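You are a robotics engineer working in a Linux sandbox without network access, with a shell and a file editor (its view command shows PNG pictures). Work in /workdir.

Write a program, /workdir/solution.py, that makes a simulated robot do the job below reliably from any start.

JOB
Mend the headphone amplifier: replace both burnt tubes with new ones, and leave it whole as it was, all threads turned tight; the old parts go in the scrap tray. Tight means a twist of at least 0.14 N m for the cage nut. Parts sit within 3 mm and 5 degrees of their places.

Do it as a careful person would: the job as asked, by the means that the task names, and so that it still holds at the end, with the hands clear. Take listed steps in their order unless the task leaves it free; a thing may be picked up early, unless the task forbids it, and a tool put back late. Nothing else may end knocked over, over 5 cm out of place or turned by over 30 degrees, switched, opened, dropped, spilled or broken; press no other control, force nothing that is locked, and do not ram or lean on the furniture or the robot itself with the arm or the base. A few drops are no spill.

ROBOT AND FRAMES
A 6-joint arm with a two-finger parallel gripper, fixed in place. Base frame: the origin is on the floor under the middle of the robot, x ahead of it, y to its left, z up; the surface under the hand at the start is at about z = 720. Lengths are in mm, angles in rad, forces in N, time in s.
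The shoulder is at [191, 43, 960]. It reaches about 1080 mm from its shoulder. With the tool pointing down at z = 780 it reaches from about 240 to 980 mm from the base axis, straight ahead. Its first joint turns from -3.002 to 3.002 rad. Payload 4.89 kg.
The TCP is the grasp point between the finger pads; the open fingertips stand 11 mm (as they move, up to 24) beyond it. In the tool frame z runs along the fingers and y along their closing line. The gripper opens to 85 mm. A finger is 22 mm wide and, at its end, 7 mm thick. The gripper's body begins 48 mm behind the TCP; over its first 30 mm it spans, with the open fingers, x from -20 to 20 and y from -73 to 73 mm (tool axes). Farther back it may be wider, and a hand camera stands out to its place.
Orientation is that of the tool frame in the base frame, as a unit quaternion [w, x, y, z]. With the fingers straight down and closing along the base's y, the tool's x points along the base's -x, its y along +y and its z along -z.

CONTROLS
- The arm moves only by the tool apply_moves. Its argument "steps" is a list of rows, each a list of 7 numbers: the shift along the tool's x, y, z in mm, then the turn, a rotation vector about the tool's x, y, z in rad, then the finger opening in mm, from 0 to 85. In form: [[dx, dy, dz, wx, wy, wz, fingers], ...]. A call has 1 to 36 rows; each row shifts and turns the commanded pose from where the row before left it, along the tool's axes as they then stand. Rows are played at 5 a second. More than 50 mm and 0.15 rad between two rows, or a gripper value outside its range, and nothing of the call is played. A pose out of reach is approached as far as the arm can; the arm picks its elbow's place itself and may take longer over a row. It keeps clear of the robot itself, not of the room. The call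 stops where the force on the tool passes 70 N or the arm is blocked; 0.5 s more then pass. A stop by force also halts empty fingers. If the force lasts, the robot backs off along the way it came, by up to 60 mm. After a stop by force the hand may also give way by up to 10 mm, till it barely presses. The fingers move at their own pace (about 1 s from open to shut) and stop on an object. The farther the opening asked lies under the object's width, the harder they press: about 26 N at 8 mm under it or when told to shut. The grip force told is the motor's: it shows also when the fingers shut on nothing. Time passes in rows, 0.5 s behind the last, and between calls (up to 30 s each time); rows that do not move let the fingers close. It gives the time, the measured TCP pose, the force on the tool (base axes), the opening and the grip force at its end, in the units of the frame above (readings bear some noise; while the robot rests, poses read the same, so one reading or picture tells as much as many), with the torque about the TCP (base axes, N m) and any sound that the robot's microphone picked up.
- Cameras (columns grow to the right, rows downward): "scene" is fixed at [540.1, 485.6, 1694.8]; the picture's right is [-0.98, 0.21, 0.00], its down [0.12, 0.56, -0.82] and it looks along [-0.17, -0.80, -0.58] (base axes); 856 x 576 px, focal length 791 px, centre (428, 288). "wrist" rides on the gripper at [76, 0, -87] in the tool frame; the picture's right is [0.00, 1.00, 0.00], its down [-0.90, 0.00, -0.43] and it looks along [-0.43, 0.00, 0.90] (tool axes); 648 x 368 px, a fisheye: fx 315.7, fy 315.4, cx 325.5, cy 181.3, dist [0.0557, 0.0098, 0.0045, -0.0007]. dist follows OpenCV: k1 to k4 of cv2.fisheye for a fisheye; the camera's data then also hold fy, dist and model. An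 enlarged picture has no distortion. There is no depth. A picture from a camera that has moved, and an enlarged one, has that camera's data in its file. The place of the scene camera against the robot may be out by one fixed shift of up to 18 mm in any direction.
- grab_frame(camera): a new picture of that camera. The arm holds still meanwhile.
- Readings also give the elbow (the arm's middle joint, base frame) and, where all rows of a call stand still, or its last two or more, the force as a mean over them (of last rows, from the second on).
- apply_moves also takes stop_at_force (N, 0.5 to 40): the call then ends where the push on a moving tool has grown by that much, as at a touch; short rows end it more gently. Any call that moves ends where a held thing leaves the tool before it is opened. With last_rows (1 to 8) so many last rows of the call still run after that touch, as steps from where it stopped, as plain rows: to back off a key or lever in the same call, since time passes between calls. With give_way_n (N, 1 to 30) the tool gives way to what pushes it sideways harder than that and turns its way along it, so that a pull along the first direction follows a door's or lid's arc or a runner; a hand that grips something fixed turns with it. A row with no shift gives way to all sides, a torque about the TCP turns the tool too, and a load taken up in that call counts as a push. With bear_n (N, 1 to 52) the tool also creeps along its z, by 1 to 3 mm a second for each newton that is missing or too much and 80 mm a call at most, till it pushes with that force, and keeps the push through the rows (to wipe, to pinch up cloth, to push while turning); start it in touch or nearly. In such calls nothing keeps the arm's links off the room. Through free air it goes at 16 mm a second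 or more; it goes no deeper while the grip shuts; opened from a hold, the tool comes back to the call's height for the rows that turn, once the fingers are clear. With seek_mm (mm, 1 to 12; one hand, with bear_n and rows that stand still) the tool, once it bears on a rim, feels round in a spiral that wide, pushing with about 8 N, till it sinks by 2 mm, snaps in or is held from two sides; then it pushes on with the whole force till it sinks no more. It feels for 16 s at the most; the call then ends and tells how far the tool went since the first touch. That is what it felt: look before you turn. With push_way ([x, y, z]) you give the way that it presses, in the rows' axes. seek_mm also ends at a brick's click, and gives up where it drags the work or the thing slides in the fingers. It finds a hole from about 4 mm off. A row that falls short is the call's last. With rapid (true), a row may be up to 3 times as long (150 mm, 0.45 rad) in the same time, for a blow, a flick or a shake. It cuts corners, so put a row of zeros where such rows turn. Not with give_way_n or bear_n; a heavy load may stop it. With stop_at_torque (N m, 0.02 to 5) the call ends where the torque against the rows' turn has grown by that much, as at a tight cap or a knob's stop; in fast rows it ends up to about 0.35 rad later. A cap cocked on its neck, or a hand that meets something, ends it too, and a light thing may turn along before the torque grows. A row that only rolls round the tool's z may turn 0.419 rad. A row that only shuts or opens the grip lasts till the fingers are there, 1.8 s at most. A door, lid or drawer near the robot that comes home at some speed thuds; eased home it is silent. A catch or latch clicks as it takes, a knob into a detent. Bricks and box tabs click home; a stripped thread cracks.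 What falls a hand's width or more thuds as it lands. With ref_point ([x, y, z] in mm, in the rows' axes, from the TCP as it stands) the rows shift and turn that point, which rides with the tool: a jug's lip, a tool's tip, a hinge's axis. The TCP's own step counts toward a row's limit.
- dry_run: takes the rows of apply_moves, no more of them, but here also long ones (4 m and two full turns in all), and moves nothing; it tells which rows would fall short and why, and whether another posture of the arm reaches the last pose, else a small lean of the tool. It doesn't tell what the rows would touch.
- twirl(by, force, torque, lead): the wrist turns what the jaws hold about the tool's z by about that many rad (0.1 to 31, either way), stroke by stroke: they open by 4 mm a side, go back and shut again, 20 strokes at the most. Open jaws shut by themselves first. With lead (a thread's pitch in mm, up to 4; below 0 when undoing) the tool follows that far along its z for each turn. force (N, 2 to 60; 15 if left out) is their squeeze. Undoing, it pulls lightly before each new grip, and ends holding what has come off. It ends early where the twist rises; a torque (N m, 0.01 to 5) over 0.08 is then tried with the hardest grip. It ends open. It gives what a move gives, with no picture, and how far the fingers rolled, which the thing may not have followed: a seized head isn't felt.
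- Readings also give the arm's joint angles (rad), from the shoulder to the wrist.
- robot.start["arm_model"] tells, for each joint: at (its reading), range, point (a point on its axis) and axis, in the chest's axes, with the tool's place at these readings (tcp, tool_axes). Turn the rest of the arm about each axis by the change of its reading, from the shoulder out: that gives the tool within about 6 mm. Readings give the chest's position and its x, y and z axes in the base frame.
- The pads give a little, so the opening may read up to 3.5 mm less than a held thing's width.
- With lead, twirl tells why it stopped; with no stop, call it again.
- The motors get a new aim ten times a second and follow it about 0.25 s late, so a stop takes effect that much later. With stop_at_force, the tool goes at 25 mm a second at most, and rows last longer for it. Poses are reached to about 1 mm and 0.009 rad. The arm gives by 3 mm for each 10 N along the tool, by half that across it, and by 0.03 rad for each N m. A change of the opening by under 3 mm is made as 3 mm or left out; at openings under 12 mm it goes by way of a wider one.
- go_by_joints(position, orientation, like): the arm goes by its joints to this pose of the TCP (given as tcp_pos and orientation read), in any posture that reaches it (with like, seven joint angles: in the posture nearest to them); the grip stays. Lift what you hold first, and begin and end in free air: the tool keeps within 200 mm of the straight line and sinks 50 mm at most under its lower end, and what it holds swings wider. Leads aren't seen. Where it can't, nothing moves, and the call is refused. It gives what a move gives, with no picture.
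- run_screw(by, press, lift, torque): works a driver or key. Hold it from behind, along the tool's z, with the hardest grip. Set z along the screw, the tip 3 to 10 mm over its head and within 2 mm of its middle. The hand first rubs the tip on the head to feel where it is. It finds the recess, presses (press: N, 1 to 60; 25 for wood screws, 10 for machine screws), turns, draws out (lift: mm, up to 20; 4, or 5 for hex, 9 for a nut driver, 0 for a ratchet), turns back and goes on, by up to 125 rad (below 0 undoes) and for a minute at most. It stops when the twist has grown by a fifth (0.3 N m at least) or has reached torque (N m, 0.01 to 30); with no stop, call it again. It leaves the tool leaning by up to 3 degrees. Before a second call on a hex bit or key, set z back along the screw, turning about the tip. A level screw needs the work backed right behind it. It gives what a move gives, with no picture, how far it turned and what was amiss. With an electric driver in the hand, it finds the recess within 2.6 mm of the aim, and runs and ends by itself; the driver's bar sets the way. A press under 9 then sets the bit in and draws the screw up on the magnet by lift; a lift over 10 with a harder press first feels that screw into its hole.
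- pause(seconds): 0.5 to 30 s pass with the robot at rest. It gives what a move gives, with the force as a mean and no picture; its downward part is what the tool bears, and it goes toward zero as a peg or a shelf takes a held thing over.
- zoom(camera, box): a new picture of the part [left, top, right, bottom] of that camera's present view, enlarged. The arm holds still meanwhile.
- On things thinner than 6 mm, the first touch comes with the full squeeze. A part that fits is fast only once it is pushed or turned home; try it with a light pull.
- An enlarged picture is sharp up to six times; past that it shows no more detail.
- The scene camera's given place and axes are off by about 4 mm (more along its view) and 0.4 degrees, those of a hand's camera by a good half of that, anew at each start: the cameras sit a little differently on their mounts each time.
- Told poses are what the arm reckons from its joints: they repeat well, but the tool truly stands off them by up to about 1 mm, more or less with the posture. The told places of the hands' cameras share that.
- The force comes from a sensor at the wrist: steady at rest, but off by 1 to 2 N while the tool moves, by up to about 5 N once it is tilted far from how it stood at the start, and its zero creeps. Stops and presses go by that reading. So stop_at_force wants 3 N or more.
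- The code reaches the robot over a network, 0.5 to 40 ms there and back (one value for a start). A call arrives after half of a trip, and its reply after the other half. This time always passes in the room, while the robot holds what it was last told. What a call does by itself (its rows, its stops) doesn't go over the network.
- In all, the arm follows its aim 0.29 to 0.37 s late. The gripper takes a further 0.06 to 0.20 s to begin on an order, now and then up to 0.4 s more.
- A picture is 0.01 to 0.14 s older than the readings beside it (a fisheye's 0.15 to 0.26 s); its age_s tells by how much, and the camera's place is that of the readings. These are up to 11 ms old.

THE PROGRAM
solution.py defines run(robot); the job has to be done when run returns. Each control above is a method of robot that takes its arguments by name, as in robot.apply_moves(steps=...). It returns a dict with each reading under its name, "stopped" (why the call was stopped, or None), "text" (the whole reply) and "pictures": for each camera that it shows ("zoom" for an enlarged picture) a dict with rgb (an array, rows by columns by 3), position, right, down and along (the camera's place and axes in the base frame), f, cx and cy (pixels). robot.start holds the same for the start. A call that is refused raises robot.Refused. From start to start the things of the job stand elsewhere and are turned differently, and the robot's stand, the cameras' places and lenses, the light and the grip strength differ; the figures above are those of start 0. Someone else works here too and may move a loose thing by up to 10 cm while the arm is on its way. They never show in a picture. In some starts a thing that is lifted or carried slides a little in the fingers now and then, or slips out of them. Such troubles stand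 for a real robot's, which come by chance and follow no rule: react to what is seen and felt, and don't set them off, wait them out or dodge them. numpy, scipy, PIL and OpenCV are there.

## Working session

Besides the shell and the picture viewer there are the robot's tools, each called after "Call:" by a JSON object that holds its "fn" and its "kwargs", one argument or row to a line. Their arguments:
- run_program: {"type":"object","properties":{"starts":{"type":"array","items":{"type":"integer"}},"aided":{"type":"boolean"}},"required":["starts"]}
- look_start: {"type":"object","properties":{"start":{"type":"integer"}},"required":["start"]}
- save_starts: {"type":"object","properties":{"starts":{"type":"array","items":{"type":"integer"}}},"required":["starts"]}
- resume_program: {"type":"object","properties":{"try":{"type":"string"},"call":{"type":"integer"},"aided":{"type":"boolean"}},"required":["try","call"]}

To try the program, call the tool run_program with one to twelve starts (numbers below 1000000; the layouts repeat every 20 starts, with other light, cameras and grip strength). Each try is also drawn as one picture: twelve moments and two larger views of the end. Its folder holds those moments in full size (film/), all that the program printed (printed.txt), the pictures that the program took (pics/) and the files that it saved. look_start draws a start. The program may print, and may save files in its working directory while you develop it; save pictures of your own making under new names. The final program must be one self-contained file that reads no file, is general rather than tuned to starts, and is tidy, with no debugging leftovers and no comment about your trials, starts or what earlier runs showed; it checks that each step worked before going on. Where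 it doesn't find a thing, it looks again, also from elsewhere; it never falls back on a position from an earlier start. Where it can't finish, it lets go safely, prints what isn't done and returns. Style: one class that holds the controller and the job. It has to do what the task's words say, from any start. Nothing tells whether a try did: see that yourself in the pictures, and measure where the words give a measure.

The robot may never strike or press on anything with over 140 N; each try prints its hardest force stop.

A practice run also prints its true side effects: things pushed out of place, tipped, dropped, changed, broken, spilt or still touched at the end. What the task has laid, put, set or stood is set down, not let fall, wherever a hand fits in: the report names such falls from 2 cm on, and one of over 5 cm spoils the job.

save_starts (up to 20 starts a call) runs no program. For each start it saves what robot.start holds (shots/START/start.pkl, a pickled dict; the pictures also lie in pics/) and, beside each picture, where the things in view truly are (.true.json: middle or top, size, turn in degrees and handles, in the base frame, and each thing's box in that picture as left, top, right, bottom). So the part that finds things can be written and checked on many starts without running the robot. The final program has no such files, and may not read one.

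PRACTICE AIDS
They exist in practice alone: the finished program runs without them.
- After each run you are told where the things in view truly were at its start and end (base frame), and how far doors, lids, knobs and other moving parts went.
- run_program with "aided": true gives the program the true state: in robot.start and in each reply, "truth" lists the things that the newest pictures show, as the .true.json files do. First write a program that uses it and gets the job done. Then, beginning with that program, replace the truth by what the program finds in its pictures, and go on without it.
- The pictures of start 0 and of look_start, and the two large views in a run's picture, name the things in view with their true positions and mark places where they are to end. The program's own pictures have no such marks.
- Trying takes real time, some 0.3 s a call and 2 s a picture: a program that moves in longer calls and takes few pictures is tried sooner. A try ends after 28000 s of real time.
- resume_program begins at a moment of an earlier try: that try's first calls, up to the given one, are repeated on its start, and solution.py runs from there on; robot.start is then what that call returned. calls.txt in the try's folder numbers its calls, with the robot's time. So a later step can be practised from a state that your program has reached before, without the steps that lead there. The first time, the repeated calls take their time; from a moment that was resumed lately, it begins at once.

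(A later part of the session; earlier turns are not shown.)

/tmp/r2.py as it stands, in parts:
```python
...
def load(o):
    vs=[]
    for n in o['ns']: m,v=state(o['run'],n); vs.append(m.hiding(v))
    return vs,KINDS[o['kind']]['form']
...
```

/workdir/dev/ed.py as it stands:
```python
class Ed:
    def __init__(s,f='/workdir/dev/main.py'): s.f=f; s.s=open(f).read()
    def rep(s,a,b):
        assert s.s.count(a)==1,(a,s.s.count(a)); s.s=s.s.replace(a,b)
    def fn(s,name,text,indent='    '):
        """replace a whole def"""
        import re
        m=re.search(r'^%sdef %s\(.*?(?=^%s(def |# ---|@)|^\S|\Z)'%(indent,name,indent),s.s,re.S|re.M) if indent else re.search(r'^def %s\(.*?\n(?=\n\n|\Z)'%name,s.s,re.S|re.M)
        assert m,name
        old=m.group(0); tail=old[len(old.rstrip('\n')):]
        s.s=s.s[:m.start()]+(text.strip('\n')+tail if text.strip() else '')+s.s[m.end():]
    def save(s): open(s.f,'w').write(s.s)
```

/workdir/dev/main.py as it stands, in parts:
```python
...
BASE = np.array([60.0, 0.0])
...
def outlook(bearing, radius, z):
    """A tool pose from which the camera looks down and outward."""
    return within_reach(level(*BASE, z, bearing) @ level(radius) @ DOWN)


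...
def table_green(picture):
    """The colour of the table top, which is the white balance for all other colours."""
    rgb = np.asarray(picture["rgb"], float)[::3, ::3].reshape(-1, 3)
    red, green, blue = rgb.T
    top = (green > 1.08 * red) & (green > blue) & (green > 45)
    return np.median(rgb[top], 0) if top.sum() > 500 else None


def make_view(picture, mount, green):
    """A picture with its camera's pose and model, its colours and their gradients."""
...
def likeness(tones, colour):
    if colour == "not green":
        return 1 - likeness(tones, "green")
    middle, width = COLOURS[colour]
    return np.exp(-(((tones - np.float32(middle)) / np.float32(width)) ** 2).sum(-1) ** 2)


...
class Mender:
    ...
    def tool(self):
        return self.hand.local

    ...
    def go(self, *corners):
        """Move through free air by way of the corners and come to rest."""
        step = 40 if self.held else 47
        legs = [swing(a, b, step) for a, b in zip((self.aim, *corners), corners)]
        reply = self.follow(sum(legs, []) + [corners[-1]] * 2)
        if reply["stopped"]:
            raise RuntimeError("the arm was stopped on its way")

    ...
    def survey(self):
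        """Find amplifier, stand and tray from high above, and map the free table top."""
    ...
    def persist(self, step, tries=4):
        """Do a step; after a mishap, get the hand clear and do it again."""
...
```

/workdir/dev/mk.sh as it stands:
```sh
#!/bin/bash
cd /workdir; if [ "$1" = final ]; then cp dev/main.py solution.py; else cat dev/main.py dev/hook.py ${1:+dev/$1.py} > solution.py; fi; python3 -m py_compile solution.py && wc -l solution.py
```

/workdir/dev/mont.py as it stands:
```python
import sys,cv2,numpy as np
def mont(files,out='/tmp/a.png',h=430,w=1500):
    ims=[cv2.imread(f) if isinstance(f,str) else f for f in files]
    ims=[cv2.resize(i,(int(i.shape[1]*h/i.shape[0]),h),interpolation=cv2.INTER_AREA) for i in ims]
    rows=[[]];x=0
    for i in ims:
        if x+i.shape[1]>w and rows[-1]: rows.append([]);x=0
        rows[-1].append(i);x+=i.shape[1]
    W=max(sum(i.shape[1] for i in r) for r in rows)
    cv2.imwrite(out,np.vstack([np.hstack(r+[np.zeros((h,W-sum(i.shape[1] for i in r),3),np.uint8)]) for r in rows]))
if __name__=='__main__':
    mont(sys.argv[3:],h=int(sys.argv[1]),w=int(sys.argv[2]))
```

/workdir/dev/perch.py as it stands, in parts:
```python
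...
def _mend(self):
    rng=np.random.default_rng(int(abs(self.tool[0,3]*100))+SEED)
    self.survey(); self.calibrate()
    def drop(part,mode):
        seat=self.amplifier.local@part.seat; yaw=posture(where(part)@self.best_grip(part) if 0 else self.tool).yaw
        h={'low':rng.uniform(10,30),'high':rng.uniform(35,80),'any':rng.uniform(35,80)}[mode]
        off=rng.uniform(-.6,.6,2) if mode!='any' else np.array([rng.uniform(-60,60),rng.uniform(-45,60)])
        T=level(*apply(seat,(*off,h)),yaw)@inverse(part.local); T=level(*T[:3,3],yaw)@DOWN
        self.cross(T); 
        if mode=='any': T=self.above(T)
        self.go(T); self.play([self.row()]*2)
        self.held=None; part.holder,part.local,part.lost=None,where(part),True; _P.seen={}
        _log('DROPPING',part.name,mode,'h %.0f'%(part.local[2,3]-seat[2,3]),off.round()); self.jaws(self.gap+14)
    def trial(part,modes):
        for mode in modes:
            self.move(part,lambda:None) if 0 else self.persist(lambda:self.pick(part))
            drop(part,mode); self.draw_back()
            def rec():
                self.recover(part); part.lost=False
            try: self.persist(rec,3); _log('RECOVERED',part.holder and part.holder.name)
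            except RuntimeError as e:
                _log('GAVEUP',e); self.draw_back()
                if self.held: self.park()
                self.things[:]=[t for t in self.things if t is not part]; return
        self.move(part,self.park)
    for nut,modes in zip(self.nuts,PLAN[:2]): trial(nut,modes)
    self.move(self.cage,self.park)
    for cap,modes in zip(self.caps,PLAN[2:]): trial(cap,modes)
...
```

```bash
cd /workdir; python3 - <<'E'
import sys; sys.path.insert(0,'dev')
from ed import Ed
e=Ed()
e.rep('''    red, green, blue = rgb.T
    top = (green > 1.08 * red) & (green > blue) & (green > 45)
    return np.median(rgb[top], 0) if top.sum() > 500 else None
''','''    tint = np.log((rgb[:, ::2] + 8) / (rgb[:, 1:2] + 8))
    top = (np.abs(tint + 0.16).max(1) < 0.24) & (tint.sum(1) < -0.15) & (rgb[:, 1] > 45)
    return np.median(rgb[top], 0) if top.mean() > 0.05 else None
''')
e.rep('''    def survey(self):
        """Find amplifier, stand and tray from high above, and map the free table top."""
        x, y = self.tool[:2, 3] - BASE
        bearing, views = np.arctan2(y, x), []
''','''    def survey(self, radius):
        """Find amplifier, stand and tray from high above and about so far out, and map the free table top."""
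        self.amplifier.local = self.tray.local = self.stand.local = self.green = None
        x, y = self.robot.start["tcp_pos"][:2] - BASE
        bearing, views = np.arctan2(y, x), []
''')
e.rep("self.go(outlook(bearing + turn, 560, 1230))","self.go(outlook(bearing + turn, radius - 40, 1230))")
e.rep("self.go(outlook(np.arctan2(y, x) + side * turn, 640, 1230))","self.go(outlook(np.arctan2(y, x) + side * turn, radius + 40, 1230))")
e.rep('''        try:
            self.persist(self.survey, 2)
''','''        radii = iter((600, 490, 680))
        try:
            self.persist(lambda: self.survey(next(radii)), 3)
''')
e.save()
E
sed -i 's/self.survey(); /self.survey(600); /' dev/perch.py dev/drops*.py; cat runs/025_start75/printed.txt; grep -n "survey" dev/hook.py; python3 -c "
import pickle; s=pickle.load(open('/workdir/shots/0/start.pkl','rb')); print(type(s['tcp_pos']), s['tcp_pos'])"; ls shots
```

```text
Trying again: the cap is not where it should be.
Done. The cage nuts took 0.27 and 0.26 N m.
57:for _n in('survey','calibrate','pick','reach_for','withdraw','tighten','park','shelve','scrap','mount_part','aim_at','lower_onto','press_home','unscrew','screw_on','set_down','find','search','confirm','check_hold','settle','draw_back','retire','recover','tip_up','rescue','locate','locate_small','inspect'):
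<class 'list'> [306.0, -323.4, 1177.2]
0
1
10
11
12
13
14
15
16
17
18
19
2
3
4
5
6
7
8
9
```

Call:
{"fn": "save_starts", "kwargs": {
  "starts": [200,201,202,203,204,205,206,207,208,209,210,211,212,213,214,215,216,217,218,219]
}}

```text
shots/200: start.pkl, pics/000_scene.true.json, pics/000_wrist.true.json
shots/201: start.pkl, pics/000_scene.true.json, pics/000_wrist.true.json
shots/202: start.pkl, pics/000_scene.true.json, pics/000_wrist.true.json
shots/203: start.pkl, pics/000_scene.true.json, pics/000_wrist.true.json
shots/204: start.pkl, pics/000_scene.true.json, pics/000_wrist.true.json
shots/205: start.pkl, pics/000_scene.true.json, pics/000_wrist.true.json
shots/206: start.pkl, pics/000_scene.true.json, pics/000_wrist.true.json
shots/207: start.pkl, pics/000_scene.true.json, pics/000_wrist.true.json
shots/208: start.pkl, pics/000_scene.true.json, pics/000_wrist.true.json
shots/209: start.pkl, pics/000_scene.true.json, pics/000_wrist.true.json
shots/210: start.pkl, pics/000_scene.true.json, pics/000_wrist.true.json
shots/211: start.pkl, pics/000_scene.true.json, pics/000_wrist.true.json
shots/212: start.pkl, pics/000_scene.true.json, pics/000_wrist.true.json
shots/213: start.pkl, pics/000_scene.true.json, pics/000_wrist.true.json
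shots/214: start.pkl, pics/000_scene.true.json, pics/000_wrist.true.json
shots/215: start.pkl, pics/000_scene.true.json, pics/000_wrist.true.json
shots/216: start.pkl, pics/000_scene.true.json, pics/000_wrist.true.json
shots/217: start.pkl, pics/000_scene.true.json, pics/000_wrist.true.json
shots/218: start.pkl, pics/000_scene.true.json, pics/000_wrist.true.json
shots/219: start.pkl, pics/000_scene.true.json, pics/000_wrist.true.json
```

Call:
{"fn": "save_starts", "kwargs": {
  "starts": [220,221,222,223,224,225,226,227,228,229,230,231,232,233,234,235,236,237,238,239]
}}

```text
shots/220: start.pkl, pics/000_scene.true.json, pics/000_wrist.true.json
shots/221: start.pkl, pics/000_scene.true.json, pics/000_wrist.true.json
shots/222: start.pkl, pics/000_scene.true.json, pics/000_wrist.true.json
shots/223: start.pkl, pics/000_scene.true.json, pics/000_wrist.true.json
shots/224: start.pkl, pics/000_scene.true.json, pics/000_wrist.true.json
shots/225: start.pkl, pics/000_scene.true.json, pics/000_wrist.true.json
shots/226: start.pkl, pics/000_scene.true.json, pics/000_wrist.true.json
shots/227: start.pkl, pics/000_scene.true.json, pics/000_wrist.true.json
shots/228: start.pkl, pics/000_scene.true.json, pics/000_wrist.true.json
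shots/229: start.pkl, pics/000_scene.true.json, pics/000_wrist.true.json
shots/230: start.pkl, pics/000_scene.true.json, pics/000_wrist.true.json
shots/231: start.pkl, pics/000_scene.true.json, pics/000_wrist.true.json
shots/232: start.pkl, pics/000_scene.true.json, pics/000_wrist.true.json
shots/233: start.pkl, pics/000_scene.true.json, pics/000_wrist.true.json
shots/234: start.pkl, pics/000_scene.true.json, pics/000_wrist.true.json
shots/235: start.pkl, pics/000_scene.true.json, pics/000_wrist.true.json
shots/236: start.pkl, pics/000_scene.true.json, pics/000_wrist.true.json
shots/237: start.pkl, pics/000_scene.true.json, pics/000_wrist.true.json
shots/238: start.pkl, pics/000_scene.true.json, pics/000_wrist.true.json
shots/239: start.pkl, pics/000_scene.true.json, pics/000_wrist.true.json
```

Call:
{"fn": "save_starts", "kwargs": {
  "starts": [240,241,242,243,244,245,246,247,248,249,250,251,252,253,254,255,256,257,258,259]
}}

```text
shots/240: start.pkl, pics/000_scene.true.json, pics/000_wrist.true.json
shots/241: start.pkl, pics/000_scene.true.json, pics/000_wrist.true.json
shots/242: start.pkl, pics/000_scene.true.json, pics/000_wrist.true.json
shots/243: start.pkl, pics/000_scene.true.json, pics/000_wrist.true.json
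shots/244: start.pkl, pics/000_scene.true.json, pics/000_wrist.true.json
shots/245: start.pkl, pics/000_scene.true.json, pics/000_wrist.true.json
shots/246: start.pkl, pics/000_scene.true.json, pics/000_wrist.true.json
shots/247: start.pkl, pics/000_scene.true.json, pics/000_wrist.true.json
shots/248: start.pkl, pics/000_scene.true.json, pics/000_wrist.true.json
shots/249: start.pkl, pics/000_scene.true.json, pics/000_wrist.true.json
shots/250: start.pkl, pics/000_scene.true.json, pics/000_wrist.true.json
shots/251: start.pkl, pics/000_scene.true.json, pics/000_wrist.true.json
shots/252: start.pkl, pics/000_scene.true.json, pics/000_wrist.true.json
shots/253: start.pkl, pics/000_scene.true.json, pics/000_wrist.true.json
shots/254: start.pkl, pics/000_scene.true.json, pics/000_wrist.true.json
shots/255: start.pkl, pics/000_scene.true.json, pics/000_wrist.true.json
shots/256: start.pkl, pics/000_scene.true.json, pics/000_wrist.true.json
shots/257: start.pkl, pics/000_scene.true.json, pics/000_wrist.true.json
shots/258: start.pkl, pics/000_scene.true.json, pics/000_wrist.true.json
shots/259: start.pkl, pics/000_scene.true.json, pics/000_wrist.true.json
```

Call:
{"fn": "save_starts", "kwargs": {
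  "starts": [260,261,262,263,264,265,266,267,268,269,270,271,272,273,274,275,276,277,278,279]
}}

```text
shots/260: start.pkl, pics/000_scene.true.json, pics/000_wrist.true.json
shots/261: start.pkl, pics/000_scene.true.json, pics/000_wrist.true.json
shots/262: start.pkl, pics/000_scene.true.json, pics/000_wrist.true.json
shots/263: start.pkl, pics/000_scene.true.json, pics/000_wrist.true.json
shots/264: start.pkl, pics/000_scene.true.json, pics/000_wrist.true.json
shots/265: start.pkl, pics/000_scene.true.json, pics/000_wrist.true.json
shots/266: start.pkl, pics/000_scene.true.json, pics/000_wrist.true.json
shots/267: start.pkl, pics/000_scene.true.json, pics/000_wrist.true.json
shots/268: start.pkl, pics/000_scene.true.json, pics/000_wrist.true.json
shots/269: start.pkl, pics/000_scene.true.json, pics/000_wrist.true.json
shots/270: start.pkl, pics/000_scene.true.json, pics/000_wrist.true.json
shots/271: start.pkl, pics/000_scene.true.json, pics/000_wrist.true.json
shots/272: start.pkl, pics/000_scene.true.json, pics/000_wrist.true.json
shots/273: start.pkl, pics/000_scene.true.json, pics/000_wrist.true.json
shots/274: start.pkl, pics/000_scene.true.json, pics/000_wrist.true.json
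shots/275: start.pkl, pics/000_scene.true.json, pics/000_wrist.true.json
shots/276: start.pkl, pics/000_scene.true.json, pics/000_wrist.true.json
shots/277: start.pkl, pics/000_scene.true.json, pics/000_wrist.true.json
shots/278: start.pkl, pics/000_scene.true.json, pics/000_wrist.true.json
shots/279: start.pkl, pics/000_scene.true.json, pics/000_wrist.true.json
```

Call:
{"fn": "save_starts", "kwargs": {
  "starts": [280,281,282,283,284,285,286,287,288,289,290,291,292,293,294,295,296,297,298,299]
}}

```text
shots/280: start.pkl, pics/000_scene.true.json, pics/000_wrist.true.json
shots/281: start.pkl, pics/000_scene.true.json, pics/000_wrist.true.json
shots/282: start.pkl, pics/000_scene.true.json, pics/000_wrist.true.json
shots/283: start.pkl, pics/000_scene.true.json, pics/000_wrist.true.json
shots/284: start.pkl, pics/000_scene.true.json, pics/000_wrist.true.json
shots/285: start.pkl, pics/000_scene.true.json, pics/000_wrist.true.json
shots/286: start.pkl, pics/000_scene.true.json, pics/000_wrist.true.json
shots/287: start.pkl, pics/000_scene.true.json, pics/000_wrist.true.json
shots/288: start.pkl, pics/000_scene.true.json, pics/000_wrist.true.json
shots/289: start.pkl, pics/000_scene.true.json, pics/000_wrist.true.json
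shots/290: start.pkl, pics/000_scene.true.json, pics/000_wrist.true.json
shots/291: start.pkl, pics/000_scene.true.json, pics/000_wrist.true.json
shots/292: start.pkl, pics/000_scene.true.json, pics/000_wrist.true.json
shots/293: start.pkl, pics/000_scene.true.json, pics/000_wrist.true.json
shots/294: start.pkl, pics/000_scene.true.json, pics/000_wrist.true.json
shots/295: start.pkl, pics/000_scene.true.json, pics/000_wrist.true.json
shots/296: start.pkl, pics/000_scene.true.json, pics/000_wrist.true.json
shots/297: start.pkl, pics/000_scene.true.json, pics/000_wrist.true.json
shots/298: start.pkl, pics/000_scene.true.json, pics/000_wrist.true.json
shots/299: start.pkl, pics/000_scene.true.json, pics/000_wrist.true.json
```

Call:
{"fn": "save_starts", "kwargs": {
  "starts": [300,301,302,303,304,305,306,307,308,309,310,311,312,313,314,315,316,317,318,319]
}}

```text
shots/300: start.pkl, pics/000_scene.true.json, pics/000_wrist.true.json
shots/301: start.pkl, pics/000_scene.true.json, pics/000_wrist.true.json
shots/302: start.pkl, pics/000_scene.true.json, pics/000_wrist.true.json
shots/303: start.pkl, pics/000_scene.true.json, pics/000_wrist.true.json
shots/304: start.pkl, pics/000_scene.true.json, pics/000_wrist.true.json
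shots/305: start.pkl, pics/000_scene.true.json, pics/000_wrist.true.json
shots/306: start.pkl, pics/000_scene.true.json, pics/000_wrist.true.json
shots/307: start.pkl, pics/000_scene.true.json, pics/000_wrist.true.json
shots/308: start.pkl, pics/000_scene.true.json, pics/000_wrist.true.json
shots/309: start.pkl, pics/000_scene.true.json, pics/000_wrist.true.json
shots/310: start.pkl, pics/000_scene.true.json, pics/000_wrist.true.json
shots/311: start.pkl, pics/000_scene.true.json, pics/000_wrist.true.json
shots/312: start.pkl, pics/000_scene.true.json, pics/000_wrist.true.json
shots/313: start.pkl, pics/000_scene.true.json, pics/000_wrist.true.json
shots/314: start.pkl, pics/000_scene.true.json, pics/000_wrist.true.json
shots/315: start.pkl, pics/000_scene.true.json, pics/000_wrist.true.json
shots/316: start.pkl, pics/000_scene.true.json, pics/000_wrist.true.json
shots/317: start.pkl, pics/000_scene.true.json, pics/000_wrist.true.json
shots/318: start.pkl, pics/000_scene.true.json, pics/000_wrist.true.json
shots/319: start.pkl, pics/000_scene.true.json, pics/000_wrist.true.json
```

Call:
{"fn": "save_starts", "kwargs": {
  "starts": [320,321,322,323,324,325,326,327,328,329,330,331,332,333,334,335,336,337,338,339]
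}}

```text
shots/320: start.pkl, pics/000_scene.true.json, pics/000_wrist.true.json
shots/321: start.pkl, pics/000_scene.true.json, pics/000_wrist.true.json
shots/322: start.pkl, pics/000_scene.true.json, pics/000_wrist.true.json
shots/323: start.pkl, pics/000_scene.true.json, pics/000_wrist.true.json
shots/324: start.pkl, pics/000_scene.true.json, pics/000_wrist.true.json
shots/325: start.pkl, pics/000_scene.true.json, pics/000_wrist.true.json
shots/326: start.pkl, pics/000_scene.true.json, pics/000_wrist.true.json
shots/327: start.pkl, pics/000_scene.true.json, pics/000_wrist.true.json
shots/328: start.pkl, pics/000_scene.true.json, pics/000_wrist.true.json
shots/329: start.pkl, pics/000_scene.true.json, pics/000_wrist.true.json
shots/330: start.pkl, pics/000_scene.true.json, pics/000_wrist.true.json
shots/331: start.pkl, pics/000_scene.true.json, pics/000_wrist.true.json
shots/332: start.pkl, pics/000_scene.true.json, pics/000_wrist.true.json
shots/333: start.pkl, pics/000_scene.true.json, pics/000_wrist.true.json
shots/334: start.pkl, pics/000_scene.true.json, pics/000_wrist.true.json
shots/335: start.pkl, pics/000_scene.true.json, pics/000_wrist.true.json
shots/336: start.pkl, pics/000_scene.true.json, pics/000_wrist.true.json
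shots/337: start.pkl, pics/000_scene.true.json, pics/000_wrist.true.json
shots/338: start.pkl, pics/000_scene.true.json, pics/000_wrist.true.json
shots/339: start.pkl, pics/000_scene.true.json, pics/000_wrist.true.json
```

Call:
{"fn": "save_starts", "kwargs": {
  "starts": [340,341,342,343,344,345,346,347,348,349,350,351,352,353,354,355,356,357,358,359]
}}

```text
shots/340: start.pkl, pics/000_scene.true.json, pics/000_wrist.true.json
shots/341: start.pkl, pics/000_scene.true.json, pics/000_wrist.true.json
shots/342: start.pkl, pics/000_scene.true.json, pics/000_wrist.true.json
shots/343: start.pkl, pics/000_scene.true.json, pics/000_wrist.true.json
shots/344: start.pkl, pics/000_scene.true.json, pics/000_wrist.true.json
shots/345: start.pkl, pics/000_scene.true.json, pics/000_wrist.true.json
shots/346: start.pkl, pics/000_scene.true.json, pics/000_wrist.true.json
shots/347: start.pkl, pics/000_scene.true.json, pics/000_wrist.true.json
shots/348: start.pkl, pics/000_scene.true.json, pics/000_wrist.true.json
shots/349: start.pkl, pics/000_scene.true.json, pics/000_wrist.true.json
shots/350: start.pkl, pics/000_scene.true.json, pics/000_wrist.true.json
shots/351: start.pkl, pics/000_scene.true.json, pics/000_wrist.true.json
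shots/352: start.pkl, pics/000_scene.true.json, pics/000_wrist.true.json
shots/353: start.pkl, pics/000_scene.true.json, pics/000_wrist.true.json
shots/354: start.pkl, pics/000_scene.true.json, pics/000_wrist.true.json
shots/355: start.pkl, pics/000_scene.true.json, pics/000_wrist.true.json
shots/356: start.pkl, pics/000_scene.true.json, pics/000_wrist.true.json
shots/357: start.pkl, pics/000_scene.true.json, pics/000_wrist.true.json
shots/358: start.pkl, pics/000_scene.true.json, pics/000_wrist.true.json
shots/359: start.pkl, pics/000_scene.true.json, pics/000_wrist.true.json
```

```bash
cd /workdir; cat > /tmp/light.py <<'E'
import sys,glob,pickle,cv2,json; sys.path.insert(0,'/workdir/dev')
from off import *
R=[]
for d in sorted(glob.glob('/workdir/shots/*')):
    s=int(d.split('/')[-1]); st=pickle.load(open(d+'/start.pkl','rb')); p=st['pictures']['wrist']; g=table_green(p)
    if g is None: print(s,'NONE'); continue
    v=make_view(p,np.eye(4),g); gr=likeness(v.tone,'green')>.5
    im=np.asarray(p['rgb'],np.float32); core=cv2.erode(np.uint8(gr),np.ones((9,9)))>0
    noise=np.median(np.abs(im-cv2.GaussianBlur(im,(0,0),1.5))[core]); gray=im.mean(2)
    sharp=np.percentile(np.hypot(cv2.Sobel(gray,-1,1,0),cv2.Sobel(gray,-1,0,1)),99.5)/np.percentile(np.hypot(*[cv2.Sobel(cv2.GaussianBlur(gray,(0,0),2),-1,*k) for k in((1,0),(0,1))]),99.5)
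    R.append((s,np.log(g[0]/g[1]),np.log(g[2]/g[1]),np.log(g[0]*g[2]/g[1]**2),g[1],noise,sharp,gr.mean(),(im.max(2)>250).mean()))
R=np.array(R); np.save('/tmp/light.npy',R); print(len(R))
for k,n in enumerate(['r/g','b/g','sum','bright','noise','sharp','share','sat'],1):
    o=R[:,k].argsort(); print('%-6s'%n,'med %.2f'%np.median(R[:,k]),'| low',' '.join('%d:%.2f'%(R[i,0],R[i,k]) for i in o[:5]),'| high',' '.join('%d:%.2f'%(R[i,0],R[i,k]) for i in o[-5:]))
E
python3 /tmp/light.py
```

```text
180
r/g    med -0.15 | low 19:-0.24 246:-0.23 269:-0.23 345:-0.23 255:-0.23 | high 307:-0.08 202:-0.07 216:-0.06 338:-0.06 296:0.05
b/g    med -0.16 | low 296:-0.29 262:-0.27 270:-0.25 204:-0.25 249:-0.25 | high 209:-0.09 345:-0.09 11:-0.08 17:-0.07 304:-0.05
sum    med -0.32 | low 249:-0.41 300:-0.40 293:-0.39 212:-0.39 238:-0.38 | high 209:-0.25 308:-0.24 307:-0.24 304:-0.24 296:-0.23
bright med 146.00 | low 277:107.00 220:110.00 10:111.00 244:114.00 207:114.00 | high 17:181.00 215:186.00 351:189.00 208:209.00 356:226.00
noise  med 0.82 | low 3:0.45 243:0.47 249:0.50 301:0.50 207:0.50 | high 305:1.49 287:1.50 303:1.51 263:1.53 288:1.53
sharp  med 2.13 | low 291:1.69 293:1.71 342:1.74 262:1.75 6:1.77 | high 350:2.60 284:2.68 282:2.71 355:2.71 322:2.84
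share  med 0.30 | low 252:0.15 272:0.16 288:0.16 262:0.19 331:0.19 | high 339:0.44 229:0.45 7:0.45 346:0.46 266:0.46
sat    med 0.00 | low 1:0.00 10:0.00 11:0.00 14:0.00 2:0.00 | high 6:0.04 296:0.05 338:0.05 356:0.12 208:0.13
```

```bash
cd /workdir; python3 - <<'E'
import sys; sys.path.insert(0,'dev')
from ed import Ed
e=Ed(); e.rep("(np.abs(tint + 0.16).max(1) < 0.24)","(np.abs(tint + 0.15).max(1) < 0.3)"); e.save()
E
python3 /tmp/light.py; python3 - <<'E'
import sys,pickle,cv2; sys.path.insert(0,'/workdir/dev')
from off import *
T=[]
for s in (296,356,208,338,304,277,288,291,252):
    p=pickle.load(open(f'/workdir/shots/{s}/start.pkl','rb'))['pictures']['wrist']; g=table_green(p); v=make_view(p,np.eye(4),g)
    im=np.ascontiguousarray(p['rgb'][:,:,::-1]); cs=cv2.findContours(np.uint8(likeness(v.tone,'green')>.3),cv2.RETR_LIST,cv2.CHAIN_APPROX_NONE)[0]; cv2.drawContours(im,cs,-1,(255,0,255),1)
    im=cv2.resize(im,(540,307),interpolation=cv2.INTER_AREA); cv2.putText(im,f'{s} {g}',(4,16),0,.6,(255,0,0),2); T.append(im)
cv2.imwrite('/tmp/ex.png',np.vstack([np.hstack(T[i:i+3]) for i in range(0,9,3)]))
E
```

```text
180
r/g    med -0.15 | low 246:-0.24 19:-0.23 269:-0.23 345:-0.23 255:-0.23 | high 307:-0.08 202:-0.07 216:-0.06 338:-0.06 296:0.05
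b/g    med -0.16 | low 296:-0.29 262:-0.27 270:-0.26 204:-0.25 249:-0.25 | high 209:-0.09 207:-0.09 17:-0.08 11:-0.08 304:-0.06
sum    med -0.32 | low 249:-0.41 300:-0.40 212:-0.40 293:-0.39 350:-0.39 | high 304:-0.25 359:-0.25 307:-0.24 308:-0.24 296:-0.23
bright med 146.00 | low 277:107.00 220:110.00 10:111.00 244:114.00 207:114.00 | high 17:181.00 215:188.00 351:190.00 208:211.00 356:226.00
noise  med 0.82 | low 3:0.45 243:0.47 249:0.50 301:0.50 207:0.50 | high 305:1.49 287:1.50 303:1.51 263:1.53 288:1.53
sharp  med 2.13 | low 291:1.69 293:1.71 342:1.74 262:1.75 6:1.77 | high 350:2.60 284:2.68 282:2.71 355:2.71 322:2.84
share  med 0.30 | low 252:0.15 272:0.16 288:0.17 351:0.19 262:0.19 | high 339:0.44 229:0.45 7:0.45 346:0.46 266:0.46
sat    med 0.00 | low 1:0.00 10:0.00 11:0.00 14:0.00 2:0.00 | high 6:0.04 296:0.05 338:0.05 356:0.12 208:0.13
```

View /tmp/ex.png

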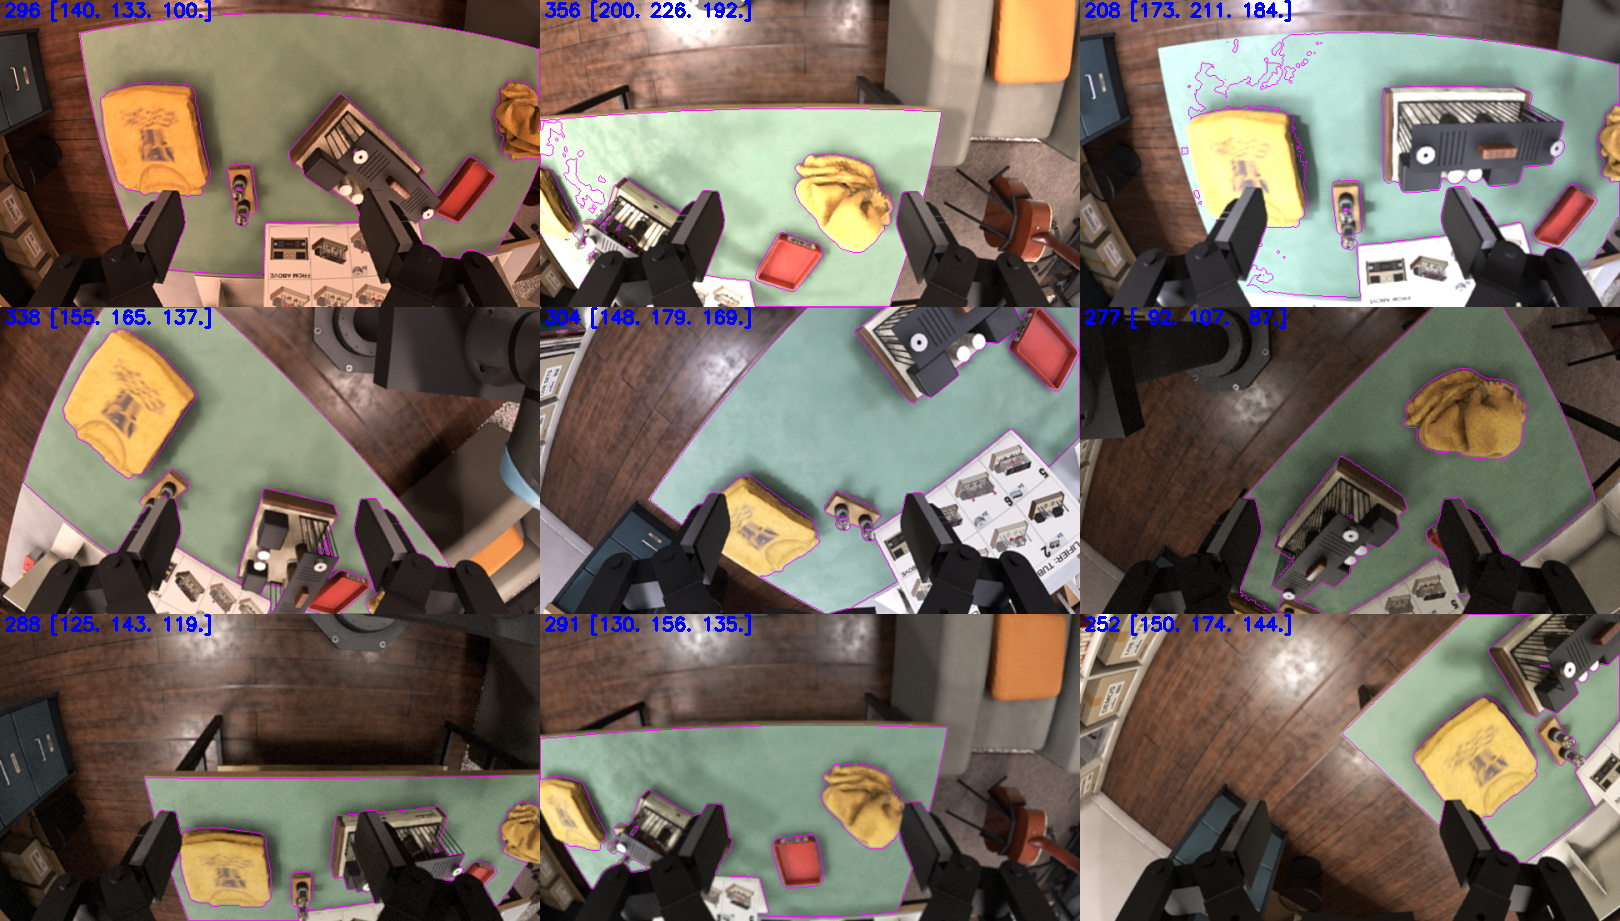

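```bash
cd /workdir; dev/mk.sh; cat dev/rec.sh
```

```text
1665 solution.py
#!/bin/bash
for d in /workdir/runs/$1*; do echo "== $(basename $d)"; grep -E "LOCATED|MISHAP|GAVEUP|RESTING|HOLD |REFUSED|MOVED|TIGHT|Traceback" $d/log.txt | python3 -c "
import sys,re
o=[]
for l in sys.stdin:
    w=l.split(); n=w[0]
    if 'RESTING' in l: o.append('s'+w[4])
    elif 'LOCATED' in l:
        ax=float(re.findall(r'-?[\d.]+',l.split('axis')[1])[2]); t=re.findall(r'\(\[.*?\], \S+ (\d+)\)',l); o.append('%s:%s/%s'%(n,'U' if ax>.9 else 'D' if ax<-.9 else 'L',','.join(t)))
    elif 'HOLD' in l: o.append('h(%s,%s)'%(w[-3],w[-1]))
    elif 'slipped' in l: o.append('\n  '+n+' '+' '.join(w[4:6]))
    elif 'TIGHT' in l: o.append('T'+w[-1])
    else: o.append('['+n+' '+' '.join(w[2:]).replace('MISHAP ','')[:60]+']')
print(' '.join(o)[:${2:-900}])"; done
```

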